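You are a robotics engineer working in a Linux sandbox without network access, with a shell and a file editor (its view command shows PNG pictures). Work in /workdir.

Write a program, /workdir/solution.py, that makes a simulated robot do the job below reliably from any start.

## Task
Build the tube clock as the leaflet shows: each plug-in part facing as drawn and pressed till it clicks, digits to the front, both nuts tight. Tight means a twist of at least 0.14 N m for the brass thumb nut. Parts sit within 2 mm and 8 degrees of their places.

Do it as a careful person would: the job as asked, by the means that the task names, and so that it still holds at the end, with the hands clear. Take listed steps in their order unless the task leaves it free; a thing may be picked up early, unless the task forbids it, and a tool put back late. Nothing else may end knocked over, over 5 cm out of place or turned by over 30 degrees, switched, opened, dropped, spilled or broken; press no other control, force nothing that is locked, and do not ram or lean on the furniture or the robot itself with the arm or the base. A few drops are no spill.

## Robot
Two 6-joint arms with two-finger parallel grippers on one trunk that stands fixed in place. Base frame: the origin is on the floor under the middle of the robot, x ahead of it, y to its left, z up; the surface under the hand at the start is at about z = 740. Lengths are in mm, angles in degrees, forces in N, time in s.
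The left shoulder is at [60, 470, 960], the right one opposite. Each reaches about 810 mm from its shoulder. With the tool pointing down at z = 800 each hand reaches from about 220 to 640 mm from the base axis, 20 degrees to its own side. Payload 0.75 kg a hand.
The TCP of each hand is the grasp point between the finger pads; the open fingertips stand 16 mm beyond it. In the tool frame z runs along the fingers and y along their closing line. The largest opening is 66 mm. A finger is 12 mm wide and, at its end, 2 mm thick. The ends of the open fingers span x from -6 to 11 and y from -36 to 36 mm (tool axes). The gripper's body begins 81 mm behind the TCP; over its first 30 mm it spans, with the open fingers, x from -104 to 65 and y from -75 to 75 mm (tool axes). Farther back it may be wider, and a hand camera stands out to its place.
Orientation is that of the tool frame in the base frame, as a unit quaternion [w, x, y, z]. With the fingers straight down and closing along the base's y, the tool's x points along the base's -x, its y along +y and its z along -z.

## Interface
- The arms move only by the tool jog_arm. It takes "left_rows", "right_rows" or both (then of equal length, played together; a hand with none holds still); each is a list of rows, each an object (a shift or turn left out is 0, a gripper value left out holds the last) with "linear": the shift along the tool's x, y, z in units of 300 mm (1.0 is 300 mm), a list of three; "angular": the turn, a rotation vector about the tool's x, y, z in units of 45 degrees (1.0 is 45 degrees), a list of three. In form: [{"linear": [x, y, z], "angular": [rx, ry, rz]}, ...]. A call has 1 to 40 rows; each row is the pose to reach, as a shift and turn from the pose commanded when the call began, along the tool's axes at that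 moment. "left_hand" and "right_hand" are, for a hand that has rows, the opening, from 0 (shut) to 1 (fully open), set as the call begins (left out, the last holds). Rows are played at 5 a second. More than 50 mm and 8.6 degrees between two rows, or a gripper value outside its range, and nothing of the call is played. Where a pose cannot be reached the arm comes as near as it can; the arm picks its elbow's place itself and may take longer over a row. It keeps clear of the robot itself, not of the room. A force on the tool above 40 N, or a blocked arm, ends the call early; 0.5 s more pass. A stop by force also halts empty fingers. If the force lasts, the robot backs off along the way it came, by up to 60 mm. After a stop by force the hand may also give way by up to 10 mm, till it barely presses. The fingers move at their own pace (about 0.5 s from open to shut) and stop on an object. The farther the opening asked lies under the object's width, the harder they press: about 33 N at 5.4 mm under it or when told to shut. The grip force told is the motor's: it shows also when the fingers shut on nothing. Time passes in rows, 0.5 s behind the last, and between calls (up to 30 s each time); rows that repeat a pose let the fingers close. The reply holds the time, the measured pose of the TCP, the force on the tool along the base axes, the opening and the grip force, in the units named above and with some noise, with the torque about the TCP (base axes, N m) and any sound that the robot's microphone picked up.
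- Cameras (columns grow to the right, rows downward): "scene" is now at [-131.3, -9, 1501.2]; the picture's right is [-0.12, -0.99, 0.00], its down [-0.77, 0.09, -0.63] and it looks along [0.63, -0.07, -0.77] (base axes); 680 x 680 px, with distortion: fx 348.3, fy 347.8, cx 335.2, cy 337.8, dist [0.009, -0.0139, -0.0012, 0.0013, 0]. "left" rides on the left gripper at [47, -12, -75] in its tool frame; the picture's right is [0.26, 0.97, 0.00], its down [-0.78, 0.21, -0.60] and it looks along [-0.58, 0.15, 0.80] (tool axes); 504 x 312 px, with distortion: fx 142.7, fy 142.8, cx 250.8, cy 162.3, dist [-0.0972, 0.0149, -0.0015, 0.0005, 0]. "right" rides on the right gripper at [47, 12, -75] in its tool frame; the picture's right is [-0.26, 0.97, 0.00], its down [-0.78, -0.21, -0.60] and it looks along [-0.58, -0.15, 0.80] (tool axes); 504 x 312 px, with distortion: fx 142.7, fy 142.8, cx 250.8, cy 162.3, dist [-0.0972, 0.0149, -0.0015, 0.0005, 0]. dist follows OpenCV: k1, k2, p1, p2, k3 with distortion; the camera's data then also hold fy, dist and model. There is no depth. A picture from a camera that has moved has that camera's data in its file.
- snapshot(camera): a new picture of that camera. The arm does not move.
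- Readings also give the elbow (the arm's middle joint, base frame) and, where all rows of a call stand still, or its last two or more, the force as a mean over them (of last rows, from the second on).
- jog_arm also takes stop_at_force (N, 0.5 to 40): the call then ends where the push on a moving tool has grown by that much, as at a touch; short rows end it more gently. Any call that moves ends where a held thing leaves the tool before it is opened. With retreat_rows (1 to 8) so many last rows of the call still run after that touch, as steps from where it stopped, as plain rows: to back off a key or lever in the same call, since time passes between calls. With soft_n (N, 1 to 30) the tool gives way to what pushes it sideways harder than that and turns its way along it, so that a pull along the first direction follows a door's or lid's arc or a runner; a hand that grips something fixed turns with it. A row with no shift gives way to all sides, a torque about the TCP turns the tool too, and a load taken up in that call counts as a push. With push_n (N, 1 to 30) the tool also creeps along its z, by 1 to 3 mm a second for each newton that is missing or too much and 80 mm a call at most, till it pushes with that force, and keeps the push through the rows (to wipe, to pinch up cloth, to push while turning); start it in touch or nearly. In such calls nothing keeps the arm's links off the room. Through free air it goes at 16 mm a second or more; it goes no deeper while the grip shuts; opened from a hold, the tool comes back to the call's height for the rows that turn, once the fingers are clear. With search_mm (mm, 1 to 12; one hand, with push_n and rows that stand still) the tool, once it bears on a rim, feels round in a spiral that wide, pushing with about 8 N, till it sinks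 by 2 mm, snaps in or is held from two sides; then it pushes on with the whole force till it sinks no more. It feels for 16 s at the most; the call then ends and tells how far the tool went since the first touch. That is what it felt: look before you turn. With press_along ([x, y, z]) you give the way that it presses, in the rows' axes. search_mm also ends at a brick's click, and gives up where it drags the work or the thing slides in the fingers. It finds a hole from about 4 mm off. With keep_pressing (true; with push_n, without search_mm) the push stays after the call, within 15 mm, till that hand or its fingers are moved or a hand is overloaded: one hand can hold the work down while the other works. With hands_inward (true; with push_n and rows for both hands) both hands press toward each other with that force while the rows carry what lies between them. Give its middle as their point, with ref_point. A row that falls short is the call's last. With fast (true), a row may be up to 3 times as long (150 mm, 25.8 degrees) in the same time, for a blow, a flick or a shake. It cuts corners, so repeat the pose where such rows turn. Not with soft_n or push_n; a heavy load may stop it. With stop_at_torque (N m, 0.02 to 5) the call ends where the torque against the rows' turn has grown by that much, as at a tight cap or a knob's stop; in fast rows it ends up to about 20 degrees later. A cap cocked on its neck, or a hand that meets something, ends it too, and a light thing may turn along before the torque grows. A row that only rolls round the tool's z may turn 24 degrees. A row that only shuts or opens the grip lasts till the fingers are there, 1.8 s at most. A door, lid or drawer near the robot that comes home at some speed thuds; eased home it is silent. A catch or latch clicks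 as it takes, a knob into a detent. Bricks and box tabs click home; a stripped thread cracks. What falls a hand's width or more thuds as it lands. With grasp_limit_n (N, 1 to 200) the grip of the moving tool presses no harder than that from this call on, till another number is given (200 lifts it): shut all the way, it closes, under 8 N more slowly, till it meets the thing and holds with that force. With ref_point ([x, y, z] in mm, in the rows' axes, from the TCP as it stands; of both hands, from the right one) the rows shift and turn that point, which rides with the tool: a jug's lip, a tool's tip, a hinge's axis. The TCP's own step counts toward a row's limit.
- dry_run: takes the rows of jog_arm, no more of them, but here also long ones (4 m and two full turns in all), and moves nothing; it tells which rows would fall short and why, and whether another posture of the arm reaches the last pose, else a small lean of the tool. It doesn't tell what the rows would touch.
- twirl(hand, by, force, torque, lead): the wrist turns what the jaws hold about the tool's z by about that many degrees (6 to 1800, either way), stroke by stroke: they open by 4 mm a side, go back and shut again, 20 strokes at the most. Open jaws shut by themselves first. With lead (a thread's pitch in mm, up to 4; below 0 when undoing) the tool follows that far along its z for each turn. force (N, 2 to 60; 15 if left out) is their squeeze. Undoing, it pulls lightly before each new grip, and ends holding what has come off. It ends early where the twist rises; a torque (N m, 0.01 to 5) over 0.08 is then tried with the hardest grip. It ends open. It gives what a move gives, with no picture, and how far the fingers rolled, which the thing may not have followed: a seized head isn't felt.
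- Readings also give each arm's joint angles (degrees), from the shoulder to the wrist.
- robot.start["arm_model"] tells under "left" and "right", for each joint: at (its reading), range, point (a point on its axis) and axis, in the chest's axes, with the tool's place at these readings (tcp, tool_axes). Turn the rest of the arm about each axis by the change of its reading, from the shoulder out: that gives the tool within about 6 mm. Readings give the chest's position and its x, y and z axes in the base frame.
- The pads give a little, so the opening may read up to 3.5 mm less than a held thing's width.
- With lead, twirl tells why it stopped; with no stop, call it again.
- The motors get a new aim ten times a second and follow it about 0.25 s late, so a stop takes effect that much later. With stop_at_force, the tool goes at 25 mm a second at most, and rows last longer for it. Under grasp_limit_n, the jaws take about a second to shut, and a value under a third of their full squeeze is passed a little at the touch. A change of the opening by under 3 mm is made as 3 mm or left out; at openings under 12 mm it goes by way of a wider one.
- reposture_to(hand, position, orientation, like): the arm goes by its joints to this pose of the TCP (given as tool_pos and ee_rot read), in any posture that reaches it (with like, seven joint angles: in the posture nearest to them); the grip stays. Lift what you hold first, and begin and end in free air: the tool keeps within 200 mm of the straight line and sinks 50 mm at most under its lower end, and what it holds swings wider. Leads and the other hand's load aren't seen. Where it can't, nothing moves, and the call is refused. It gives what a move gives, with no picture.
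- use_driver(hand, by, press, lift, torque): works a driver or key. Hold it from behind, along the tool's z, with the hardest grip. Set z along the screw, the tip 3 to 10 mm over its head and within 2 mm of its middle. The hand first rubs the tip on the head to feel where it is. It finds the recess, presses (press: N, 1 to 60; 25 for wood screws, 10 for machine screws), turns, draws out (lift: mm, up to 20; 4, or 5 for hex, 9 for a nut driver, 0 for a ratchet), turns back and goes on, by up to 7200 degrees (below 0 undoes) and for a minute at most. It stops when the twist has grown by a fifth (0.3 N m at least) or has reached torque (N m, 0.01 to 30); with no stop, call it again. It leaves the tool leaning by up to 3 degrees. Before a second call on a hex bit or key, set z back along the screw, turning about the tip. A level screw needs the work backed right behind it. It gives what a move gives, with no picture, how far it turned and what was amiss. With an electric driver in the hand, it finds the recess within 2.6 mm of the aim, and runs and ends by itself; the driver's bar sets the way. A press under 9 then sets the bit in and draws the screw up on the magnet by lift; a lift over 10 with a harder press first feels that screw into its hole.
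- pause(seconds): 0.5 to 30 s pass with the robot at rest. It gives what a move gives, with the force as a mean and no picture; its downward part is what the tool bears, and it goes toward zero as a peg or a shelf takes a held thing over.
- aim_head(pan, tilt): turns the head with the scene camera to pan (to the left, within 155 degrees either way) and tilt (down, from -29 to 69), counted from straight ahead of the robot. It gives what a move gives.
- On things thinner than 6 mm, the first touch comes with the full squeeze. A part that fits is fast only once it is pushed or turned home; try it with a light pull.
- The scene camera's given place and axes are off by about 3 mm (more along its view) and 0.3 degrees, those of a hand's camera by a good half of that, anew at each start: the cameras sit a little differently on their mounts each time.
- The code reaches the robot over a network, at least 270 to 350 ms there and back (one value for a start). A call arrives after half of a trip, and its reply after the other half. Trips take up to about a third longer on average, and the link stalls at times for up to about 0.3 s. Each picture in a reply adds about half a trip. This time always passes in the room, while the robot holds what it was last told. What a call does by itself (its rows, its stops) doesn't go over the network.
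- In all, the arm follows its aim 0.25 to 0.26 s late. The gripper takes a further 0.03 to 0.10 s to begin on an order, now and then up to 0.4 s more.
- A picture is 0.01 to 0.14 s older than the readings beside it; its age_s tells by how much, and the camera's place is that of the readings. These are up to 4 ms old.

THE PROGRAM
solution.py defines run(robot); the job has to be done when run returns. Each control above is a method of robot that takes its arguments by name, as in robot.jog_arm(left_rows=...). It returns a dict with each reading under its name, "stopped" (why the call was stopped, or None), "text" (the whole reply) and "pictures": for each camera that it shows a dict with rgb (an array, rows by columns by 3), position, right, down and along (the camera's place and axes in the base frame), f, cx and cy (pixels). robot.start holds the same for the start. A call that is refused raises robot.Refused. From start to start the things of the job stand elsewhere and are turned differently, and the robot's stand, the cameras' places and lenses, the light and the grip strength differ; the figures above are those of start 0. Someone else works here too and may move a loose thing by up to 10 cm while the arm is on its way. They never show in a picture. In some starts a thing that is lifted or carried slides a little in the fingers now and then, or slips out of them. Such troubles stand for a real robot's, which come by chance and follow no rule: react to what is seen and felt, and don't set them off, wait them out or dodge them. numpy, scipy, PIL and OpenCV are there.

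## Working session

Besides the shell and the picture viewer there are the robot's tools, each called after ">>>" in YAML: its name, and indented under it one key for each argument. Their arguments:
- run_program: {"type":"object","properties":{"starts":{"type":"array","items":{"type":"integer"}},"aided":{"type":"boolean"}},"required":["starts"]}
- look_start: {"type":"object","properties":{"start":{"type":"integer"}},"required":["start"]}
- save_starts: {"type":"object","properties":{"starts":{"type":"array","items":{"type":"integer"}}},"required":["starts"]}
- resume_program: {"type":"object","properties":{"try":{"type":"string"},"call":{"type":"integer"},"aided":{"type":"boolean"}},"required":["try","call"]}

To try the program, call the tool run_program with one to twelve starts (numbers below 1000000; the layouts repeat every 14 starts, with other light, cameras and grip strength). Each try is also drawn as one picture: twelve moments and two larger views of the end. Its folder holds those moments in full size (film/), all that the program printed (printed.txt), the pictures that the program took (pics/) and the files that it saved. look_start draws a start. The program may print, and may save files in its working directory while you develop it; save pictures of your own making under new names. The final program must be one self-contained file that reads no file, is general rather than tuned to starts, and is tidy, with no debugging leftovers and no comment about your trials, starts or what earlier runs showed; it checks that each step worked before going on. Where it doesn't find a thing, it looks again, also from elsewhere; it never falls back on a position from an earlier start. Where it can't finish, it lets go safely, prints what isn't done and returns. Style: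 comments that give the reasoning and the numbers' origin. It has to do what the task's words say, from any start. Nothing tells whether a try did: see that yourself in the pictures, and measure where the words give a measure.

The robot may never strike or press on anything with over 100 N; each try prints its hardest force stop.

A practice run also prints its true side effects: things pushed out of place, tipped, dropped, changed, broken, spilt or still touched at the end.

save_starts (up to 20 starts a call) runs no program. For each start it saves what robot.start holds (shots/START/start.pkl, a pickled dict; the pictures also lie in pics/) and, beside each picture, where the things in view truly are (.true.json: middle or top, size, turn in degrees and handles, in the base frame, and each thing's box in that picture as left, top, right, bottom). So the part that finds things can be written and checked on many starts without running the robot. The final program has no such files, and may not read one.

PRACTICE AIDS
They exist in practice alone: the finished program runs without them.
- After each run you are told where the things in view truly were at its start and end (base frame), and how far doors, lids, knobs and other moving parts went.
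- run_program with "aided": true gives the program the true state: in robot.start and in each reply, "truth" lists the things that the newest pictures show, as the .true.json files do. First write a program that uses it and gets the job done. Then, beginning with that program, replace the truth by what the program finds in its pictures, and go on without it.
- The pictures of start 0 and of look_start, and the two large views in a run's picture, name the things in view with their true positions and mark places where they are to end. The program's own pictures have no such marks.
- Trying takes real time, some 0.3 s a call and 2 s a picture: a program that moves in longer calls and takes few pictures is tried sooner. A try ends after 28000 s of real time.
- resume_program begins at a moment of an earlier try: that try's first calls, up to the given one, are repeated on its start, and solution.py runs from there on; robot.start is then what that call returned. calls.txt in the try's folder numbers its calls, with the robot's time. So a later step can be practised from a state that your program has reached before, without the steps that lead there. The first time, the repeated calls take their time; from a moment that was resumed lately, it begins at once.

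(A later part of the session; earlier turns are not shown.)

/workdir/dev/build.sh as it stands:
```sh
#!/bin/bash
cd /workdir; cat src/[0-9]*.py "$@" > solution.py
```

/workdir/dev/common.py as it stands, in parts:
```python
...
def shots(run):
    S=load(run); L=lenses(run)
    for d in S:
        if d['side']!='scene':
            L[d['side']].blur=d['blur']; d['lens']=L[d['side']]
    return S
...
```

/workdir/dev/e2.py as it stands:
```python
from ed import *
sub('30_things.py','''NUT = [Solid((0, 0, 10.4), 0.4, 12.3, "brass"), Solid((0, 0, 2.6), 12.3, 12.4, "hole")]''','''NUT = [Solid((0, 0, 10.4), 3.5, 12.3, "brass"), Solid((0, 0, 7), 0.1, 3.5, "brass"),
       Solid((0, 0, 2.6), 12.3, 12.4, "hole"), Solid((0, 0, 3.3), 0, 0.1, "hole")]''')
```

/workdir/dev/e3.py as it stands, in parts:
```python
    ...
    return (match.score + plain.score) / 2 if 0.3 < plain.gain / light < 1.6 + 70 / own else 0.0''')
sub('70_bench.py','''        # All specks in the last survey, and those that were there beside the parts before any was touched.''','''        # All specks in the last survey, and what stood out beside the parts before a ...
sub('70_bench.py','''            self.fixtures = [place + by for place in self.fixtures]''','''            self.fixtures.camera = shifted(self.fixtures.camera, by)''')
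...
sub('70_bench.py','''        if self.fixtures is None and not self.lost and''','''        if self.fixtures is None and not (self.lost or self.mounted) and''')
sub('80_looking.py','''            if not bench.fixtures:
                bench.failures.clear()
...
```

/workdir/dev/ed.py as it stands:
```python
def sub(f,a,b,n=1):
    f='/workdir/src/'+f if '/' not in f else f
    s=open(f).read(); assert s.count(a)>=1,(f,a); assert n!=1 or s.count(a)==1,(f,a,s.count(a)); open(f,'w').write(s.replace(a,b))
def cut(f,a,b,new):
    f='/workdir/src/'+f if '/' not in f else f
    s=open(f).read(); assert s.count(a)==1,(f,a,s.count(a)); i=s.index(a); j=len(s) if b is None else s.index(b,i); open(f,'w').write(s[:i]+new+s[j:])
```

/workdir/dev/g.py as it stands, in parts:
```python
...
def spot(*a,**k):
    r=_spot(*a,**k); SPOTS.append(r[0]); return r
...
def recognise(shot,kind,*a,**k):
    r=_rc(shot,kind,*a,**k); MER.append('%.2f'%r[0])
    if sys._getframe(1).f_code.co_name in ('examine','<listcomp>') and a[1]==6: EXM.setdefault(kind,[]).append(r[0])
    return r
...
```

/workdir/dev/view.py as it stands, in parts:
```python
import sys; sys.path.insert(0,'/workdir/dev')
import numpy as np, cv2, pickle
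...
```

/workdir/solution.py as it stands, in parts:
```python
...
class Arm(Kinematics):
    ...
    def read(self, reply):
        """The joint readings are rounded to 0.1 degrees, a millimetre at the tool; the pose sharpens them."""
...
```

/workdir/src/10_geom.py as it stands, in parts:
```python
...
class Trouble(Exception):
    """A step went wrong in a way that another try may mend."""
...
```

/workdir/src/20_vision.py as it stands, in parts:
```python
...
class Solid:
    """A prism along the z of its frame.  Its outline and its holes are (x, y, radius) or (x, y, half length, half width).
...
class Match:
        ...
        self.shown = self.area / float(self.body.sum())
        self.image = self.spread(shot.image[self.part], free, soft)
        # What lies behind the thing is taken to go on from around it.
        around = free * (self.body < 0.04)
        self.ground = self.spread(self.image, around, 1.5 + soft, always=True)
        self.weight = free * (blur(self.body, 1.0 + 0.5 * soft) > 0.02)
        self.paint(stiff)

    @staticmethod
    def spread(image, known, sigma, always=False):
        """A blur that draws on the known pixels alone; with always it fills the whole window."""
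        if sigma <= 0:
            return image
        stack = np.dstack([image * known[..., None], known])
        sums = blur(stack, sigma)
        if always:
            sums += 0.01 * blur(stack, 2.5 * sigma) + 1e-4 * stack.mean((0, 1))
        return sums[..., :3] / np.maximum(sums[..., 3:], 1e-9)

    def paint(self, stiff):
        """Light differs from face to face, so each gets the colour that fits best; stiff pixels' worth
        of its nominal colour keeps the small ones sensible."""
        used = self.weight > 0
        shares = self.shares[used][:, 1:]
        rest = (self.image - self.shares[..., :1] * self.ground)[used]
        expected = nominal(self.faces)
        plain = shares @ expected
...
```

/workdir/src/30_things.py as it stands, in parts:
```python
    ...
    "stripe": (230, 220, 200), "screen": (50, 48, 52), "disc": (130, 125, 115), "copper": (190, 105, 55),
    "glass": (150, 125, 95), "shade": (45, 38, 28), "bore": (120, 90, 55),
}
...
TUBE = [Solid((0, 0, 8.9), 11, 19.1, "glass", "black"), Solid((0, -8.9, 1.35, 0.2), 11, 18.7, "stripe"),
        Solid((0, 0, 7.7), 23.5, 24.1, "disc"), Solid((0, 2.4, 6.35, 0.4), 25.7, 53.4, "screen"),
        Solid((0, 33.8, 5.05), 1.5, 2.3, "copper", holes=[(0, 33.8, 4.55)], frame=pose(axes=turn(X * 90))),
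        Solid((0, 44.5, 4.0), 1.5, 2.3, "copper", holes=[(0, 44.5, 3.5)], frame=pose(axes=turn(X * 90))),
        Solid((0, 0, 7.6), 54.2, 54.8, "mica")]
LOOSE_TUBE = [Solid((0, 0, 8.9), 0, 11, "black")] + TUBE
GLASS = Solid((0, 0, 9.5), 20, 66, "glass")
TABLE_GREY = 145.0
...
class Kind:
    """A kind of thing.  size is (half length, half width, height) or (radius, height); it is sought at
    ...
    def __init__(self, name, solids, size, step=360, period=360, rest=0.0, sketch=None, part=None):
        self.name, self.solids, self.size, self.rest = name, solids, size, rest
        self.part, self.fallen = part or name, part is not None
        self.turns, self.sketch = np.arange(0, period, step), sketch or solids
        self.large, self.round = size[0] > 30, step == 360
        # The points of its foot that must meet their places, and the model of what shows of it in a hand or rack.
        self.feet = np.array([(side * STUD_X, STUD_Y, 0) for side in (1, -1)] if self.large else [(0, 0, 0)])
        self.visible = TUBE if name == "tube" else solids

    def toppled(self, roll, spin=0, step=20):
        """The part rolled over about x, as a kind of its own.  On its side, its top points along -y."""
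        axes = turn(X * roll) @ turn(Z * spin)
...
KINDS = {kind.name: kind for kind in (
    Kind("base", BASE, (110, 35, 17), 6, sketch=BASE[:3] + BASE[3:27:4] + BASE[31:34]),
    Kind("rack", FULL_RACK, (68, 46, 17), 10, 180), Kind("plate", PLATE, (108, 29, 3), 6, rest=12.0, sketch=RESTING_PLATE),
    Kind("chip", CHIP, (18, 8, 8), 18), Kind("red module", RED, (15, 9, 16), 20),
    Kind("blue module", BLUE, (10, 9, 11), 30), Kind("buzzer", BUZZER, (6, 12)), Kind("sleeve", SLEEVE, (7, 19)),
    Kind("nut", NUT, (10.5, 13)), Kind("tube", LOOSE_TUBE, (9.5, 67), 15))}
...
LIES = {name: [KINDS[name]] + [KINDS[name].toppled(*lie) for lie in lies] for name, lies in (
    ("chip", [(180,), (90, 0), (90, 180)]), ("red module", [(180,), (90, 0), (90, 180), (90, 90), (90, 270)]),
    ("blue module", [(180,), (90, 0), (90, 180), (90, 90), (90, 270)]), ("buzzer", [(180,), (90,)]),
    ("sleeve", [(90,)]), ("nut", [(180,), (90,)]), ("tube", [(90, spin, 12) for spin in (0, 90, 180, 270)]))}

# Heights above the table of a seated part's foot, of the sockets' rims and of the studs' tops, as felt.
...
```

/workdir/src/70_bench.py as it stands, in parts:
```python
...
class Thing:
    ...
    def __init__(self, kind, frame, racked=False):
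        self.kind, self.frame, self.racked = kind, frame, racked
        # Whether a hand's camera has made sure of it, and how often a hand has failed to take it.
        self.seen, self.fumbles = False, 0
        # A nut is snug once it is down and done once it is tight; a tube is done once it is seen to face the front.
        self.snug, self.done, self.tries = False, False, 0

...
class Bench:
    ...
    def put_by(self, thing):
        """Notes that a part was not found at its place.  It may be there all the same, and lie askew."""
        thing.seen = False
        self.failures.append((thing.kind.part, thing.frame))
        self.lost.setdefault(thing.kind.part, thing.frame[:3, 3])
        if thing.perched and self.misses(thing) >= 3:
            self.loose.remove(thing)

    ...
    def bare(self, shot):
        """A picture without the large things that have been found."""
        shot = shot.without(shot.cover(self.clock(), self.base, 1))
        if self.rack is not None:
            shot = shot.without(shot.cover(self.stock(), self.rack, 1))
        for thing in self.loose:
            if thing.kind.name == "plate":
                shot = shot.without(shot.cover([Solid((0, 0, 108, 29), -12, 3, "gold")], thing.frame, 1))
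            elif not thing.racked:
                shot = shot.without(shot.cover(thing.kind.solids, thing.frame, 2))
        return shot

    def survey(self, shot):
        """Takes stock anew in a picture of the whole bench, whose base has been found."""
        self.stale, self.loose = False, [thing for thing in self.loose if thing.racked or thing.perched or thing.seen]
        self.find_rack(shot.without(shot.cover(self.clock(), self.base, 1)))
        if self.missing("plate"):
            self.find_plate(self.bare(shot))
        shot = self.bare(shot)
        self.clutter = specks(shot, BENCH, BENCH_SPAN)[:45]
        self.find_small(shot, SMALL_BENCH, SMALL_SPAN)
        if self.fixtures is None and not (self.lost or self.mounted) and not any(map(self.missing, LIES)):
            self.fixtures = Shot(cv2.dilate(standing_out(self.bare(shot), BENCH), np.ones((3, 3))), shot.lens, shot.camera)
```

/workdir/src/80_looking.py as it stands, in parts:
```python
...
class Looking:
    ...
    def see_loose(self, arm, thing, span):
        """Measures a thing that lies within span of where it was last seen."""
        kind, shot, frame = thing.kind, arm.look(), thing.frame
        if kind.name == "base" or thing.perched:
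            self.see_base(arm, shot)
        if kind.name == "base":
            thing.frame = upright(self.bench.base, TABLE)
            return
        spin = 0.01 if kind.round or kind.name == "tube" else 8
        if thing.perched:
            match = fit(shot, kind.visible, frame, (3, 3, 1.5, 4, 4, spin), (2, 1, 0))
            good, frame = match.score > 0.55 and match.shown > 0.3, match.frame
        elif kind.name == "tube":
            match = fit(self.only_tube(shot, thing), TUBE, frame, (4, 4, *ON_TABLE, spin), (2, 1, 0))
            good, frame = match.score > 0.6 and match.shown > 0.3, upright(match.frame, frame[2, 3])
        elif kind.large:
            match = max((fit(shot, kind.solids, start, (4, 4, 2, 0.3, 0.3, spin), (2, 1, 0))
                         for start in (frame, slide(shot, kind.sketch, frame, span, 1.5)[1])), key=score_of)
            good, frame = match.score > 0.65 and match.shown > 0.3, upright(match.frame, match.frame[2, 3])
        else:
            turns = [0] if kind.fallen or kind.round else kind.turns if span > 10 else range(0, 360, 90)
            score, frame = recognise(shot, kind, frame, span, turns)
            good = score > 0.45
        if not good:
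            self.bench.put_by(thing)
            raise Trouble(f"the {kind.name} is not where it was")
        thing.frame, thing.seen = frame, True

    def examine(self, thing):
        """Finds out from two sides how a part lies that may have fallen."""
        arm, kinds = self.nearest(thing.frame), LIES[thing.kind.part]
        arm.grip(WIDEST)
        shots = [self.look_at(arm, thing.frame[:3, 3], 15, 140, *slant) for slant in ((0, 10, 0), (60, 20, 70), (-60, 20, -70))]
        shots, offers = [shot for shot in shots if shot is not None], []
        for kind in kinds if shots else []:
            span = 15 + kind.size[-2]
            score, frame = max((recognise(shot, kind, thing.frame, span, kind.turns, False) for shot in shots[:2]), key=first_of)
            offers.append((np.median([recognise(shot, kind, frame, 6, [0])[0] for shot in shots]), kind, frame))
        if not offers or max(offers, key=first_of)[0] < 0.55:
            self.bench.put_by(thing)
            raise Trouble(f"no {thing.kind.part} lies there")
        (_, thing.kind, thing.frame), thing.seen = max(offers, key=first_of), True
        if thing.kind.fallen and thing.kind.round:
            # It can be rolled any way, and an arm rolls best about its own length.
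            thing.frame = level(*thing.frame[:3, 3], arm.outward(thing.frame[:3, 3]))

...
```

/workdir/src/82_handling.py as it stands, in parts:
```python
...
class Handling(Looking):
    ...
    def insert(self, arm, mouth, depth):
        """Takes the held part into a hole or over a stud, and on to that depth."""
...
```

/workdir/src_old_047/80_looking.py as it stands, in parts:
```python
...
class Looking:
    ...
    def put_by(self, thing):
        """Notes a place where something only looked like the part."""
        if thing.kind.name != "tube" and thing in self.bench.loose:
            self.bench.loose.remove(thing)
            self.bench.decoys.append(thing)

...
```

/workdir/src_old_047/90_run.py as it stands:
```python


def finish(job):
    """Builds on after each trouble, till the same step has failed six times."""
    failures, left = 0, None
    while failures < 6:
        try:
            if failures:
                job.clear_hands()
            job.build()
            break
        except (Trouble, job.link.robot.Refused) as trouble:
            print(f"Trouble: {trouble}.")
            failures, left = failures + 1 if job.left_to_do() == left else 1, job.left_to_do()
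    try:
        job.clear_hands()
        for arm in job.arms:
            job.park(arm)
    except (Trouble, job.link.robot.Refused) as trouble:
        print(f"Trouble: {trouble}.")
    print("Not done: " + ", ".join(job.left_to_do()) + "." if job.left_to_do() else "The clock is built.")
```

```bash
cd /workdir; cat src/85_steps.py src/90_run.py; cat dev/g.py
```

```text
# ----------------------------------------------------------------------------
# The job.
# ----------------------------------------------------------------------------

# Where the base is built on: across the robot, digits toward it, near enough for both arms to reach all of it.
WORK_PLACE = level(300, -20, TABLE, -90)
# How nearly a part is aimed: about the play between it and its socket, hole or stud.
PLAY = {"sleeve": 0.6, "plate": 0.45, "nut": 0.6, "tube": 0.8}
# The torques at which tightening strokes stop.  The reading is some 0.03 N m unsure, so it takes two stops well
# over the 0.14 N m asked for; a weak grip slips on the knurl at about 0.2.
TORQUES = (0.2, 0.2, 0.2, 0.2, 0.18, 0.18, 0.17, 0.17)


class Job(Handling):
    def prepare(self):
        """Calibrates the arms and brings the base to where both can work on it."""
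        first = self.nearest(self.bench.base)
        if first not in self.ready():
            self.learn_arms((first, VIEWS))
        off = gap(self.bench.base, WORK_PLACE)
        if norm(off[:2]) > 90 or abs(off[5]) > 12 or self.in_the_way(self.bench.base):
            self.place_base()
            self.survey()
        self.learn_arms(*((arm, VIEWS[3:6] if arm in self.ready() else VIEWS) for arm in (first, self.other(first))))

    def in_the_way(self, place):
        """The things that would leave a finger no room beside a base at that place."""
        return [thing for thing in self.bench.loose
                if room_around(carry(thing.frame, thing.cloud()), [(place, (110, 35, 50))]) < 18]

    def place_base(self):
        bench, hemmed_in = self.bench, self.in_the_way(self.bench.base)

        def cost(place):
            off = gap(place, WORK_PLACE)
            return 0.2 * abs(off[0]) + 0.15 * abs(off[1]) + 0.2 * abs(off[5]) + sum(
                100 if thing in hemmed_in or thing.racked or thing.kind.large else 12 for thing in self.in_the_way(place))

        place = min((nudged(WORK_PLACE, (x, y, 0, 0, 0, yaw)) for x in range(0, 61, 15) for y in range(-40, 61, 20)
                     for yaw in (0, -10, 10)), key=cost)
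        for thing in self.in_the_way(place):
            if thing not in hemmed_in:
                self.check_lie(thing)
                self.shift(thing, place)
        taken = self.take(Thing(KINDS["base"], upright(bench.base, TABLE)), [(0, place)])
        if taken is None:
            raise Trouble("the base is out of reach")
        self.see_held(taken[0], taken[0].look())
        self.set_down(*taken)

    def check_lie(self, thing):
        if thing.kind.part in self.bench.lost and not (thing.kind.large or thing.racked or thing.perched):
            self.stand_up(thing)

    def fetch(self, name):
        """Takes up a part of this kind.  Gives the arm and the part's pose on the base."""
        bench = self.bench
        if not bench.of_kind(name):
            self.hunt(name)
        # The near row of tubes goes first, as it hides the far one.
        thing = min(bench.of_kind(name), key=lambda thing: (not thing.perched, thing.racked, bench.misses(thing), thing.frame[0, 3]))
        self.check_lie(thing)
        for _ in range(3):
            if name == "tube" and not thing.perched:
                self.face_tube(thing)
            base = upright(bench.base, TABLE)
            taken = self.take(thing, [(self.seat_cost(name, seat), base @ seat @ level(0, 0, 0, yaw))
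                                      for seat in bench.wanted(name) for yaw in (ALL_ROUND if thing.kind.round else [0])])
            if taken is not None:
                return taken[0], inv(base) @ taken[1]
            self.shift(thing, base)
        raise Trouble(f"no grip for the {name}")

    def seat_cost(self, name, seat):
        """A tube's seat beside another tube suits few grips, so it is filled as soon as one does."""
        beside = any(thing.kind.name == "tube" and apart(thing.frame, seat) < 30 for thing in self.bench.mounted)
        return 4.0 if name == "tube" and not beside else 0.0

    def book(self, thing, seat, height):
        thing.frame = pose((*seat[:2, 3], height))
        self.bench.mounted.append(thing)

    def push_home(self, arm, forces):
        """Presses harder and harder till the click."""
        for force in forces:
            if not self.link.latched:
                arm.press(-Z * force, TIP)

    def set_module(self, arm, seat):
        """Sets a module into its socket, where it stands 2 mm lower than on the rim."""
        socket = Mouth(self.bench, "base", seat, RIM, 0.4)
        rim = Mouth(self.bench, "base", shifted(seat, (-2.5 * np.sign(seat[0, 3] - 10), 2.5, 0)), RIM, 1.0)
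        self.hover(arm, rim)
        # Pictures leave the module's height in doubt along their line of sight, so it is felt on the rim first.
        higher = np.clip(self.land(arm, rim, 4), -2.5, 3.0)
        frame = arm.tool @ arm.hold
        sight = frame[:3, 3] - (arm.tool @ arm.mount)[:3, 3]
        arm.hold = inv(arm.tool) @ shifted(frame, sight * higher / sight[2])
        for _ in self.pecks(arm, socket):
            self.land(arm, socket, 3)
            # The socket rubs; more than 5 N would tip a module that stands on the rim.
            arm.press(-4 * Z, TIP)
            # Fingertips that end low on the module meet the rim before it is down.
            if socket.depth(arm) > np.clip(carry(inv(arm.hold), PAD)[:, 2].min() - 0.8, 0.8, 1.5):
                return

    def set_tube(self, arm, seat):
        """Takes a tube through its hole in the plate and into the ring under that."""
        self.insert(arm, Mouth(self.bench, "base", seat, PLATE_TOP, PLAY["tube"]), PLATE_TOP - RIM)
        ring = Mouth(self.bench, "base", seat, RING_TOP, 0.5)
        for count in self.pecks(arm, ring):
            if count:
                self.land(arm, ring, 4)
            arm.press(-8 * Z, TIP)
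            if ring.depth(arm) > 2.3:
                return

    def plug_in(self, arm, seat):
        """Sets a module or a tube into its socket and presses it till it clicks."""
        bench, thing, self.link.latched = self.bench, arm.held, False
        tube = thing.kind.name == "tube"
        (self.set_tube if tube else self.set_module)(arm, seat)
        self.push_home(arm, (16, 21) if tube else (10,))
        thing.frame = bench.base @ shifted(seat, Z)
        bench.loose.append(thing)
        self.let_go(arm)
        if not self.link.latched:
            # The fingers cannot follow a module into its socket, so the last push comes from above.
            self.press_on(carry(seat, Z * thing.kind.size[-1]), (8, 15, 21, 28))
        if not self.link.latched:
            raise Trouble(f"the {thing.kind.name} does not click home")
        bench.loose.remove(thing)
        self.book(thing, seat, SEATED)

    def press_on(self, point, forces):
        """Presses on a point of the clock with the shut fingers upright; leaning ones would press with a corner."""
        bench = self.bench
        arm = self.nearest(bench.base @ pose(point))
        grip = max((Grip(point[:2], pointing(heading), point[2], point[2] + 3, 0, 0, 0).tool for heading in (0, 180)),
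                   key=lambda grip: grip[:3, 0] @ (inv(bench.base) @ arm.tool)[:3, 0])
        arm.grip(0)
        self.go(arm, shifted(bench.base @ grip, 25 * Z))
        self.see_base(arm, arm.look())
        arm.move(shifted(bench.base @ grip, 8 * Z), pace=10)
        arm.settle(shifted(bench.base @ grip, 6 * Z), 0.8, 3)
        arm.move(shifted(bench.base @ grip, -2 * Z), pace=3, free=False)
        self.push_home(arm, forces)
        arm.ease()
        arm.move(arm.tool @ pose(-40 * Z), pace=8, free=False)

    def slip_on(self, arm, seat):
        """Lets a sleeve, the plate or a nut down over the studs.  A nut stops where its thread begins."""
        thing = arm.held
        rest = NUT_LOOSE if thing.kind.name == "nut" else seat[2, 3]
        self.insert(arm, Mouth(self.bench, "base", seat, STUD, PLAY[thing.kind.name]), STUD - rest)
        self.book(thing, seat, rest)
        self.let_go(arm, 16)

    def bed_plate(self, arm, plate):
        """The plate may hang askew on a stud; a light push beside that stud lets it drop."""
        for _ in range(3):
            holes = carry(self.see_mounted(arm, plate)[1], plate.kind.feet)
            high = holes[holes[:, 2].argmax()]
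            if high[2] < PLATE_SEAT + 2.5:
                return
            self.link.latched = False
            self.press_on(np.array([0.85 * high[0], 12, PLATE_TOP]), (3,))
        raise Trouble("the plate does not lie flat on the sleeves")

    def mount(self, name):
        arm, seat = self.fetch(name)
        thing = arm.held
        if name in PLUGS or name == "tube":
            self.plug_in(arm, seat)
        else:
            self.slip_on(arm, seat)
        if name == "plate":
            self.bed_plate(arm, thing)
        print(f"{name}: in place")

    def mounted(self, name):
        return [thing for thing in self.bench.mounted if thing.kind.name == name]

    def grip_mounted(self, thing, grip):
        """Grips a part of the clock; grip is the tool's pose from that part's foot.  Gives the arm."""
        bench, width = self.bench, 2 * thing.kind.size[0]
        arm = self.nearest(bench.base @ thing.frame)
        if apart(arm.tool, bench.base @ thing.frame @ grip) > 20 or arm.tool[2, 3] > (bench.base @ thing.frame @ grip)[2, 3] + 10:
            arm.grip(width + 13)
            above = 12 + thing.kind.size[-1] - carry(grip, TIP)[2]
            self.go(arm, bench.base @ thing.frame @ grip @ pose(-above * Z))
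        else:
            arm.move(shifted(bench.base @ thing.frame @ grip, 4 * Z))
        self.see_base(arm, arm.look())
        self.descend(arm, bench.base @ thing.frame @ grip)
        arm.settle(bench.base @ thing.frame @ grip, 0.8, 2)
        arm.grip(0)
        if not -4.5 < arm.opening - width < 1.5:
            if arm.opening < 10 and thing.kind.name == "nut" and not thing.snug:
                bench.mounted.remove(thing)
                bench.lost["nut"] = arm.tool[:3, 3]
            self.let_go(arm, width + 13 - arm.opening)
            raise Trouble(f"the {thing.kind.name} is not between the fingers")
        arm.held, arm.emptied, arm.hold = thing, False, inv(grip)
        return arm

    def grip_nut(self, nut, spin, aside=0.0):
        """Grips a nut from straight above at a spin of the wrist, so many mm off the wrist's axis."""
        at = self.bench.base @ nut.frame
        arm = self.nearest(at)
        return self.grip_mounted(nut, pose(19 * Z, pointing(arm.outward(at[:3, 3]) - spin - yaw_of(at)))
                                 @ pose((arm.bend[0, 3] - aside, arm.bend[1, 3], 0)))

    def loosen_grip(self, arm):
        arm.ease()
        arm.grip(34)
        arm.held = None

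    def run_down(self, nut):
        """Turns a nut down by strokes of the wrist till it meets the plate.  A stroke fills one call's 40 rows."""
        for _ in range(12):
            arm = self.grip_nut(nut, -150)
            stroke = [arm.joints + angle * WRIST for angle in np.arange(1, 40) * 7.7]
            nut.snug = "torque" in str(arm.follow(stroke, hold=0, free=False, stop_at_torque=0.06)["stopped"])
            self.loosen_grip(arm)
            # The thread's pitch is 0.75 mm.
            nut.frame[2, 3] = max(nut.frame[2, 3] - 0.75 * (arm.joints[5] - stroke[0][5]) / 360, NUT_SEAT)
            if nut.snug:
                return arm.move(arm.tool @ pose(-40 * Z), pace=8)
        raise Trouble("the nut does not come down")

    def tighten(self, nut):
        """Tightens a nut while the other hand holds the clock by the other one; the base alone turns at 0.16 N m."""
        far_nut = next(other for other in self.mounted("nut") if other is not nut)
        place, far = (self.bench.base @ thing.frame for thing in (nut, far_nut))
        heading = heading_of((place - far)[:3, 3])
        # The helping hand leans away from the working one.
        helper = self.grip_mounted(far_nut, Grip((0, 0), pointing(heading - yaw_of(far), 35), 2.5, 13, 0, 0, 0).tool)
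        # The hand's short side, the camera's, faces the other hand as far as the wrist's range allows.
        spin = np.clip(wrap(self.nearest(place).outward(place[:3, 3]) - heading) - 40, -165, 85)
        reached = []
        for torque in TORQUES:
            arm = self.grip_nut(nut, spin, 1.5)
            stroke = [arm.order + angle * WRIST for angle in np.arange(1, 40) * 1.5]
            if "torque" in str(arm.play(stroke, stop_at_torque=torque)["stopped"]):
                reached.append(torque)
            self.loosen_grip(arm)
            if len(reached) == 2:
                break
        self.let_go(arm, 0)
        self.let_go(helper, 14)
        nut.snug = nut.done = len(reached) == 2
        if not nut.done:
            raise Trouble("the nut does not get tight")
        nut.frame[2, 3] = NUT_SEAT
        print(f"nut: tight at {min(reached)} N m")

    def align_tube(self, tube):
        """A tube that has turned a little in the fingers still clicks home; it is twisted to the front and pressed again.

        It is held from front and back, where its neighbours leave room.
        """
        for _ in range(4):
            error = self.see_facing(tube)
            if abs(error) < 4.5 and self.link.latched:
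                tube.done = True
                return print(f"tube: {abs(error):.0f} degrees from the front")
            at = self.bench.base @ tube.frame
            arm = self.grip_mounted(tube, max((pose(61 * Z, pointing(heading + error / 2)) for heading in (0, 180)),
                                              key=lambda grip: self.nearest(at).leeway(at @ grip)))
            arm.play([arm.order + WRIST * error * min(step / 5, 1) for step in range(1, 8)])
            self.push_home(arm, (10, 16, 21))
            self.let_go(arm)
        raise Trouble("a tube does not come to face the front")

    def build(self):
        """Does what is left of the leaflet's steps, in their order."""
        self.survey()
        if len(self.ready()) < 2:
            self.prepare()
        for name, _ in STEPS:
            while True:
                # A nut is run down at once, as it lies loose on its stud.
                for nut in self.mounted("nut"):
                    if not nut.snug:
                        self.run_down(nut)
                if not self.bench.wanted(name):
                    break
                self.mount(name)
            for thing in self.mounted(name):
                if name in ("nut", "tube") and not thing.done and thing.tries < 3:
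                    thing.tries += 1
                    (self.tighten if name == "nut" else self.align_tube)(thing)
        for arm in self.arms:
            self.park(arm)

    def left_to_do(self):
        left = [f"{len(self.bench.wanted(name))} x {name}" for name, _ in STEPS if self.bench.wanted(name)]
        return left + [step for name, step in (("nut", "tightening a nut"), ("tube", "turning a tube to the front"))
                       for thing in self.mounted(name) if not thing.done]


def finish(job):
    """Builds on after each trouble, till the same step has failed twelve times."""
    failures, left = 0, None
    while failures < 12:
        try:
            if failures:
                job.clear_hands()
            job.build()
            break
        except (Trouble, job.link.robot.Refused) as trouble:
            print(f"Trouble: {trouble}.")
            failures, left = failures + 1 if job.left_to_do() == left else 1, job.left_to_do()
    try:
        job.clear_hands()
        for arm in job.arms:
            job.park(arm)
    except (Trouble, job.link.robot.Refused) as trouble:
        print(f"Trouble: {trouble}.")
    print("Not done: " + ", ".join(job.left_to_do()) + "." if job.left_to_do() else "The clock is built.")

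# ---- dev harness
import time, pickle, os, sys, types, atexit, traceback, glob, copyreg
np.set_printoptions(suppress=True,precision=1,linewidth=200)
_out=open('out.txt','w'); _T0=time.process_time()
def _f(x):
    if isinstance(x,(float,np.floating)): return round(float(x),2)
    if isinstance(x,np.ndarray): return '['+' '.join(f'{v:.1f}' for v in x.ravel())+']'
    return x
def say(*a): print(*map(_f,a),file=_out,flush=True)
GRIPF={}; SHOTS=[]; MOVES=[]; TRUTH={}; NCALL=[0]; JOB=[None]
NAMES={'base':'clock base','plate':'gold cover plate','rack':'tube rack','chip':'controller chip','red module':'red power module','blue module':'blue timer module','buzzer':'round buzzer','sleeve':'black sleeve','nut':'brass thumb nut','tube':'digit tube'}
_call=Link.call
def _logged(self,name,**kw):
    r=_call(self,name,**kw); NCALL[0]+=1
    if r.get('truth'): TRUTH['last']=r['truth']['things'] if isinstance(r['truth'],dict) else r['truth']
    GRIPF.update({s:r[s+'_grip_force'] for s in ('left','right') if s+'_grip_force' in r})
    if r.get('heard'): say('   HEARD',r['heard'],NCALL[0])
    extra=[l for l in r['text'].split('\n') if l.split(':')[0] not in r and 'joints allow' not in l and l.strip()]
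    if name!='snapshot' and (extra or r['stopped'] or 'push_n' in kw): say('   call',NCALL[0],str(r['stopped'])[:64],str(extra)[:200] if extra else '',*[r[k] for k in r if 'since the first' in k])
    if name=='snapshot' and kw['camera']=='scene': SHOTS.append(dict(tag='scene',side='scene',picture={k:v for k,v in r['pictures']['scene'].items() if k!='rgb'},call=NCALL[0],truth=TRUTH.get('last')))
    return r
Link.call=_logged
_look=Arm.look
def _look2(self):
    s=_look(self)
    SHOTS.append(dict(tag=sys._getframe(1).f_code.co_name,side=self.side,camera=s.camera,joints=self.joints.copy(),opening=self.opening,mount=self.mount.copy(),blur=self.lens.blur,call=NCALL[0],truth=TRUTH.get('last'),held=self.held and (self.held.kind.name,self.hold.copy()),base=JOB[0].bench.base))
    return s
Arm.look=_look2
_learn=Arm.learn
def _learn2(self,short,way,travel):
    MOVES.append((self.side,NCALL[0],self.joints.copy(),short.copy(),way.copy(),travel,self.sag.copy(),self.slack.copy(),self.opening,self.held and self.held.kind.name)); _learn(self,short,way,travel)
Arm.learn=_learn2
LAST={}
_fit=fit
def fit(*a,**k):
    m=_fit(*a,**k); LAST['m']=m; ALLM.append(m); del ALLM[:-6]; return m
ALLM=[]; SPOTS=[]
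_spot=spot
def spot(*a,**k):
    r=_spot(*a,**k); SPOTS.append(r[0]); return r
def vs(name,F):
    if name not in KINDS or (name in LIES and 0):
        c=[t for t in TRUTH.get('last') or [] if t['name']==NAMES[name.split(' ',1)[1]]]
        if not c: return ''
        t=min(c,key=lambda t:norm(F[:2,3]-t['centre'][:2])); return f"err {_f(F[:2,3]-t['centre'][:2])} tilt {t.get('tilt')} z {t['foot_top_z']}"
    c=[t for t in TRUTH.get('last') or [] if t['name']==NAMES[name]]
    if not c: return ''
    h=KINDS[name].size[-1] if name!='base' else 49; mid=carry(F,(0,0,h/2)); t=min(c,key=lambda t:norm(mid-t['centre']))
    d=mid-t['centre']; d[2]=mid[2]-sum(t['foot_top_z'])/2
    return f"err {_f(d)}"+('' if KINDS[name].round else f" {wrap(yaw_of(F)-t['yaw'],180 if name=='rack' else 360):.1f}")+(f" tilt {t['tilt']}" if t.get('tilt') else '')
def hook(cls,name,after=None,before=None):
    f=getattr(cls,name)
    def g(*a,**k):
        c=before(*a,**k) if before else None
        r=f(*a,**k)
        if after: after(r,c,*a,**k)
        return r
    setattr(cls,name,g)
def n_(): return f"#{len(SHOTS)-1}"
hook(Looking,'see_base',lambda r,c,j,arm,shot: (VERB or LAST['m'].score<.6 or norm(gap(j.bench.base,c)[:3])>2.5) and say('   base',n_(),LAST['m'].score,LAST['m'].shown,'moved',gap(j.bench.base,c)[[0,1,2,5]],vs('base',j.bench.base)),lambda j,arm,shot:j.bench.base)
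def _ms(): return ' '.join('%.2f'%m.score for m in ALLM[-4:])
hook(Looking,'see_loose',lambda r,c,j,arm,t,s: say('   loose',n_(),t.kind.name,MER[-1] if MER else _ms(),'moved',gap(t.frame,c)[[0,1,5]],vs(t.kind.name,t.frame)),lambda j,arm,t,s:(ALLM.clear(),MER.clear(),t.frame)[2])
hook(Looking,'see_held',lambda r,c,j,arm,shot: say('   held',n_(),r,*(['moved',gap(arm.hold,c)] if arm.hold is not c else []),vs(arm.held.kind.name,arm.tool@arm.hold)),lambda j,arm,shot:arm.hold)
hook(Looking,'survey',lambda r,c,j: say('survey',n_(),'base',vs('base',j.bench.base),'|'.join(t.kind.name[:4]+' '+_vv(t) for t in j.bench.loose if not t.racked),'rack',j.bench.rack is not None and vs('rack',j.bench.rack)))
def _vv(t):
    s=vs(t.kind.name,t.frame); return s.replace('err ','') if s else str(_f(t.frame[:2,3]))
hook(Looking,'hunt',lambda r,c,j,name: say('hunt found',n_(),[_vv(t) for t in j.bench.of_kind(name)]),lambda j,name:say('== hunt',name,NCALL[0]))
hook(Handling,'take',lambda r,c,j,t,*a,**k: r and say('  took',t.kind.name,'open',r[0].opening,'grip',GRIPF[r[0].side],'call',NCALL[0]))
hook(Looking,'face_tube',lambda r,c,j,t: say('  face',n_(),len(SHOTS)-c,'views',LAST['m'].score,vs('tube',t.frame)),lambda j,t:len(SHOTS))
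hook(Arm,'press',lambda r,c,arm,F,*a,**k: say('   press',-F[2],'F',arm.force,'moved',gap(arm.tool,c)[:3],arm.held and 'z %.1f'%((inv(JOB[0].bench.base)@arm.tool@arm.hold)[2,3])),lambda arm,*a,**k:arm.tool)
hook(Looking,'see_rack',lambda r,c,j,arm,shot: (VERB or LAST['m'].score<.62) and say('   rack',n_(),LAST['m'].score,LAST['m'].shown,vs('rack',j.bench.rack),'z',j.bench.rack[2,3]-740))
hook(Looking,'learn_arm',lambda r,c,j,arm,v: say('learn',arm.side,len(arm.views),'blur',arm.lens.blur,'mount',arm.mount[:3,3]-arm.told_mount[:3,3],'off',arm.offsets,'stand',arm.stand,vs('base',j.bench.base)))
hook(Looking,'see_mounted',lambda r,c,j,arm,t: say('  mounted',n_(),t.kind.name,r[0],gap(r[1],t.frame),'true',vs(t.kind.name,j.bench.base@t.frame)))
hook(Handling,'land',lambda r,c,j,arm,m,d: say('  land',np.array(m.aside),NCALL[0]-c,'calls depth',r,'at',m.feet(arm,arm.tool)[:,:2]),lambda *a:NCALL[0])
hook(Handling,'lower',lambda r,c,j,arm,m,d: say('  lower',d,'depth',m.depth(arm),'F',arm.force))
hook(Handling,'feel_table',lambda r,c,j,arm,t,g: say('   table',arm.side,t.frame[2,3]-c[2,3],vs(t.kind.name,t.frame)),lambda j,arm,t,g:t.frame)
hook(Looking,'see_gripped',lambda r,c,j,arm: say('   gripped',n_(),LAST['m'].score,'moved',gap(arm.hold,c)[[0,1,2,5]],'tip',carry(inv(arm.hold),PAD)[:,2].min(),vs(arm.held.kind.name,arm.tool@arm.hold)),lambda j,arm:arm.hold)
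def nuts_(): return [(t['foot_top_z'][0],t['yaw']) for t in TRUTH.get('last') or [] if 'nut' in t['name']]
hook(Job,'run_down',lambda r,c,j,*a: say('  down',NCALL[0]-c,'calls',nuts_()),lambda *a:NCALL[0])
hook(Looking,'see_facing',lambda r,c,j,t: say('  facing',n_(),len(SHOTS)-c,'views',r,'true',vs('tube',j.bench.base@t.frame)),lambda j,t:len(SHOTS))
hook(Looking,'examine',lambda r,c,j,t: say('  examined',n_(),t.kind.name,t.frame[:2,3],vs(t.kind.name,t.frame)))
_rc=recognise; MER=[]
def recognise(shot,kind,*a,**k):
    r=_rc(shot,kind,*a,**k); MER.append('%.2f'%r[0])
    if sys._getframe(1).f_code.co_name in ('examine','<listcomp>') and a[1]==6: EXM.setdefault(kind,[]).append(r[0])
    return r
EXM={}
_ex=Looking.examine
def _ex2(self,t):
    EXM.clear()
    try: return _ex(self,t)
    finally: say('  lies',n_(),' | '.join(k.name[:3]+' '+' '.join('%.2f'%v for v in V) for k,V in EXM.items()))
Looking.examine=_ex2
hook(Job,'align_tube',None,lambda j,t:(say('== align call',NCALL[0]),save(j)))
hook(Job,'tighten',lambda r,c,j,*a: say('  nuts',nuts_()))
def _rec(job):
    say('== recover call',NCALL[0],'last shot',n_(),'last scores',_ms()); say(*[l.strip()[19:] for l in EXC[-1].split('\n') if 'File' in l and not l.endswith('in g')][-5:]); save(job)
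hook(Handling,'clear_hands',None,_rec)
EXC=['']
def _ti(self,*a): Exception.__init__(self,*a); EXC.append(''.join(traceback.format_stack()[:-1]))
Trouble.__init__=_ti
hook(Job,'prepare',None,lambda j:save(j))
_plan=plan
def plan(arms,thing,*a,**k):
    r=_plan(arms,thing,*a,**k)
    say('  plan',thing.kind.name,thing.frame[:2,3],yaw_of(thing.frame),*(['none'] if r is None else [r[0].side,'lean %.0f roll %.0f'%tuple(-np.degrees(np.arcsin(r[1].tool[2,:2]))),'w',r[1].width,'to',r[2][:2,3],'leeway',r[0].leeway(thing.frame@r[1].tool),r[0].leeway(r[2]@r[1].tool)])); return r
_print=print
def print(*a,**k):
    _print(*a,**k)
    if 'file' not in k: _print('>>',*a,'call',NCALL[0],'cpu',round(time.process_time()-_T0),file=_out,flush=True)
VERB=False
def dump(): pickle.dump(SHOTS,open('log.pkl','wb')); pickle.dump(MOVES,open('moves.pkl','wb'))
class _P(pickle.Pickler):
    def persistent_id(self,o):
        if isinstance(o,Kind): return ('kind',o.part,LIES[o.part].index(o) if o.fallen else 0)
        if isinstance(o,Lens): return ('lens',[k for k,v in self.lenses.items() if v is o][0],o.blur)
        if o is self.robot: return ('robot',)
def save(job):
    dump()
    with open(f'state{NCALL[0]}.pkl','wb') as f:
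        p=_P(f); p.robot=job.link.robot; p.lenses={a.side:a.lens for a in job.arms}|{'scene':job.bench.lens}; p.dump(job)
    if not os.path.exists('lenses.pkl'): pickle.dump({k:dict(rgb=np.zeros((v.height,v.width),bool),f=v.focus[0],fy=v.focus[1],cx=v.middle[0],cy=v.middle[1],dist=v.dist) for k,v in p.lenses.items()},open('lenses.pkl','wb'))
def restore(robot,run,call):
    d=glob.glob(f'/workdir/runs/{run}*/state{call}.pkl')[0]; L=pickle.load(open(os.path.dirname(d)+'/lenses.pkl','rb'))
    class U(pickle.Unpickler):
        def persistent_load(self,i):
            if i[0]=='kind': return LIES[i[1]][i[2]] if len(i)>2 and i[2] else KINDS[i[1]]
            if i[0]=='robot': return robot
            l=Lens(L[i[1]]); l.blur=i[2]; return l
    NCALL[0]=call; return U(open(d,'rb')).load()
hook(Job,'mount',None,lambda j,name:(say('==',name,'call',NCALL[0]),save(j)))
hook(Job,'tighten',None,lambda j,*a:(say('== tighten call',NCALL[0]),save(j)))
hook(Job,'place_base',None,lambda j,*a:(say('== place_base call',NCALL[0]),save(j)))
_m=types.ModuleType('sol'); sys.modules['sol']=_m
for _k,_v in list(globals().items()):
    if isinstance(_v,type) and _v.__module__==__name__: _v.__module__='sol'; setattr(_m,_k,_v)
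def run(robot):
    job=JOB[0]=restore(robot,*RESUME) if RESUME else Job(robot)
    try: main(job)
    except Exception: say(*[l for l in traceback.format_exc().split('\n') if 'File' in l and not l.endswith('in g')][-5:],traceback.format_exc().split('\n')[-2]); _print('FAILED')
    finally: dump()
RESUME=None
def main(job): finish(job)
Thing.seen=False; Thing.fumbles=0; Bench.stale=False
```

```bash
cd /workdir; cp -r src src_old_050; cat dev/ed.py; cat > /tmp/e1.py <<'EOF'
import sys; sys.path.insert(0,'/workdir/dev')
from ed import *
sub('30_things','''"glass": (150, 125, 95), "shade": (45, 38, 28), "bore": (120, 90, 55),''','''"glass": (150, 125, 95), "shade": (45, 38, 28), "bore": (120, 90, 55), "smoke": (125, 120, 125),''')
sub('30_things','''GLASS = Solid(''','''# A tube on its side may have any side up, so its model is the same all round.
LYING_TUBE = [Solid((0, 0, 8.9), 0, 19.1, "black"), Solid((0, 0, 7.5), 19.1, 25, "smoke"), Solid((0, 0, 5.5), 25, 55, "legs")]
GLASS = Solid(''')
sub('30_things','''        self.visible = TUBE if name == "tube" else solids
''','''        self.visible = TUBE if name == "tube" else solids
        # The merit that a close view of it has at the least; glass and a shiny rim fit their models less well.
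        self.merit = {"fallen tube": 0.47, "fallen nut": 0.35}.get(name, 0.55)
''')
sub('30_things','''("sleeve", [(90,)]), ("nut", [(180,), (90,)]), ("tube", [(90, spin, 12) for spin in (0, 90, 180, 270)]))}
''','''("sleeve", [(90,)]), ("nut", [(180,), (90,)]))}
LIES["tube"] = [KINDS["tube"], Kind("tube", LYING_TUBE, KINDS["tube"].size).toppled(90, 0, 12)]
''')
sub('80_looking','''            good = score > 0.45
''','''            good = score > kind.merit - 0.1
''')
cut('80_looking','''        for kind in kinds if shots else []:''','''            self.bench.put_by(thing)
            raise Trouble(f"no {thing.kind.part} lies there")''','''        for kind in kinds:
            for first in shots[:2]:
                frame = recognise(first, kind, thing.frame, 15 + kind.size[-2], kind.turns, False)[1]
                offers.append((np.median([recognise(shot, kind, frame, 6, [0])[0] for shot in shots]), kind, frame))
        offers = [(score, kind, frame) for score, kind, frame in offers if score > kind.merit]
        if not offers:
''')
sub('80_looking','''        (_, thing.kind, thing.frame), thing.seen = max(offers, key=first_of), True
''','''        _, thing.kind, thing.frame = max(offers, key=first_of)
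        thing.seen, thing.doubted = True, False
''')
sub('80_looking','''        thing.frame, thing.seen = frame, True
''','''        thing.frame, thing.seen, thing.doubted = frame, True, False
''')
sub('70_bench','''        # Whether a hand's camera has made sure of it, and how often a hand has failed to take it.
        self.seen, self.fumbles = False, 0
''','''        # Whether a hand's camera has made sure of it or has missed it, and how often a hand has failed to take it.
        self.seen, self.doubted, self.fumbles = False, False, 0
''')
sub('70_bench','''        thing.seen = False
''','''        thing.doubted = True
''')
sub('70_bench','''        """A picture without the large things that have been found."""''','''        """A picture without the things that have been found."""''')
sub('70_bench','''    def survey(self, shot):
        """Takes stock anew in a picture of the whole bench, whose base has been found."""
        self.stale, self.loose = False, [thing for thing in self.loose if thing.racked or thing.perched or thing.seen]
''','''    @staticmethod
    def stays(thing, shot):
        """Whether a part is still taken to be where it was.  One that is keeps its name, whatever else has turned up."""
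        if thing.racked or thing.perched or (thing.seen and not thing.doubted):
            return True
        return not (thing.doubted or thing.kind.large) and spot(shot, thing.kind.solids, thing.frame, 1)[0] > 0.55

    def survey(self, shot):
        """Takes stock anew in a picture of the whole bench, whose base has been found."""
        self.stale, self.loose = False, [thing for thing in self.loose if self.stays(thing, shot)]
''')
EOF
python /tmp/e1.py; sed -i 's/Thing.seen=False;/Thing.seen=False; Thing.doubted=False;/' dev/g.py; grep -n "def examine" -A 24 src/80_looking.py
```

```text
def sub(f,a,b,n=1):
    f='/workdir/src/'+f if '/' not in f else f
    s=open(f).read(); assert s.count(a)>=1,(f,a); assert n!=1 or s.count(a)==1,(f,a,s.count(a)); open(f,'w').write(s.replace(a,b))
def cut(f,a,b,new):
    f='/workdir/src/'+f if '/' not in f else f
    s=open(f).read(); assert s.count(a)==1,(f,a,s.count(a)); i=s.index(a); j=len(s) if b is None else s.index(b,i); open(f,'w').write(s[:i]+new+s[j:])
210:    def examine(self, thing):
211-        """Finds out from two sides how a part lies that may have fallen."""
212-        arm, kinds = self.nearest(thing.frame), LIES[thing.kind.part]
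213-        arm.grip(WIDEST)
214-        shots = [self.look_at(arm, thing.frame[:3, 3], 15, 140, *slant) for slant in ((0, 10, 0), (60, 20, 70), (-60, 20, -70))]
215-        shots, offers = [shot for shot in shots if shot is not None], []
216-        for kind in kinds if shots else []:
217-            span = 15 + kind.size[-2]
218-            score, frame = max((recognise(shot, kind, thing.frame, span, kind.turns, False) for shot in shots[:2]), key=first_of)
219-            offers.append((np.median([recognise(shot, kind, frame, 6, [0])[0] for shot in shots]), kind, frame))
220-        if not offers or max(offers, key=first_of)[0] < 0.55:
221-            self.bench.put_by(thing)
222-            raise Trouble(f"no {thing.kind.part} lies there")
223-        (_, thing.kind, thing.frame), thing.seen = max(offers, key=first_of), True
224-        if thing.kind.fallen and thing.kind.round:
225-            # It can be rolled any way, and an arm rolls best about its own length.
226-            thing.frame = level(*thing.frame[:3, 3], arm.outward(thing.frame[:3, 3]))
227-
228-    def only_tube(self, shot, tube):
229-        """Hides the other tubes from a picture, as far as they do not stand behind this one."""
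230-        own = shot.cover([Solid((0, 0, 7), 11, 55, "glass")], tube.frame, 0)
231-        for thing in self.bench.of_kind("tube"):
232-            if thing is not tube:
233-                cover = shot.cover([GLASS], thing.frame, 1)
234-                nearer = apart(thing.frame, shot.camera) < apart(tube.frame, shot.camera)Traceback (most recent call last):
  File "/tmp/e1.py", line 3, in <module>
    sub('30_things','''"glass": (150, 125, 95), "shade": (45, 38, 28), "bore": (120, 90, 55),''','''"glass": (150, 125, 95), "shade": (45, 38, 28), "bore": (120, 90, 55), "smoke": (125, 120, 125),''')
    ~~~^^^^^^^^^^^^^^^^^^^^^^^^^^^^^^^^^^^^^^^^^^^^^^^^^^^^^^^^^^^^^^^^^^^^^^^^^^^^^^^^^^^^^^^^^^^^^^^^^^^^^^^^^^^^^^^^^^^^^^^^^^^^^^^^^^^^^^^^^^^^^^^^^^^^^^^^^^^^^^^^^^^^^^^^^^^^^^^^^^^^^^^^^^^^^^^^^
  File "/workdir/dev/ed.py", line 3, in sub
    s=open(f).read(); assert s.count(a)>=1,(f,a); assert n!=1 or s.count(a)==1,(f,a,s.count(a)); open(f,'w').write(s.replace(a,b))
      ~~~~^^^
FileNotFoundError: [Errno 2] No such file or directory: '/workdir/src/30_things'
```

```bash
cd /workdir; sed -i "s#f='/workdir/src/'+f if '/' not in f else f#f='/workdir/src/'+f.removesuffix('.py')+'.py' if '/' not in f else f#" dev/ed.py; python /tmp/e1.py; grep -n "def examine" -A 24 src/80_looking.py; cp dev/x.py dev/x_drop.py; : > dev/x.py; dev/build.sh dev/g.py; python -c "import ast;ast.parse(open('solution.py').read())"
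```

```text
210:    def examine(self, thing):
211-        """Finds out from two sides how a part lies that may have fallen."""
212-        arm, kinds = self.nearest(thing.frame), LIES[thing.kind.part]
213-        arm.grip(WIDEST)
214-        shots = [self.look_at(arm, thing.frame[:3, 3], 15, 140, *slant) for slant in ((0, 10, 0), (60, 20, 70), (-60, 20, -70))]
215-        shots, offers = [shot for shot in shots if shot is not None], []
216-        for kind in kinds:
217-            for first in shots[:2]:
218-                frame = recognise(first, kind, thing.frame, 15 + kind.size[-2], kind.turns, False)[1]
219-                offers.append((np.median([recognise(shot, kind, frame, 6, [0])[0] for shot in shots]), kind, frame))
220-        offers = [(score, kind, frame) for score, kind, frame in offers if score > kind.merit]
221-        if not offers:
222-            self.bench.put_by(thing)
223-            raise Trouble(f"no {thing.kind.part} lies there")
224-        _, thing.kind, thing.frame = max(offers, key=first_of)
225-        thing.seen, thing.doubted = True, False
226-        if thing.kind.fallen and thing.kind.round:
227-            # It can be rolled any way, and an arm rolls best about its own length.
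228-            thing.frame = level(*thing.frame[:3, 3], arm.outward(thing.frame[:3, 3]))
229-
230-    def only_tube(self, shot, tube):
231-        """Hides the other tubes from a picture, as far as they do not stand behind this one."""
232-        own = shot.cover([Solid((0, 0, 7), 11, 55, "glass")], tube.frame, 0)
233-        for thing in self.bench.of_kind("tube"):
234-            if thing is not tube:
```

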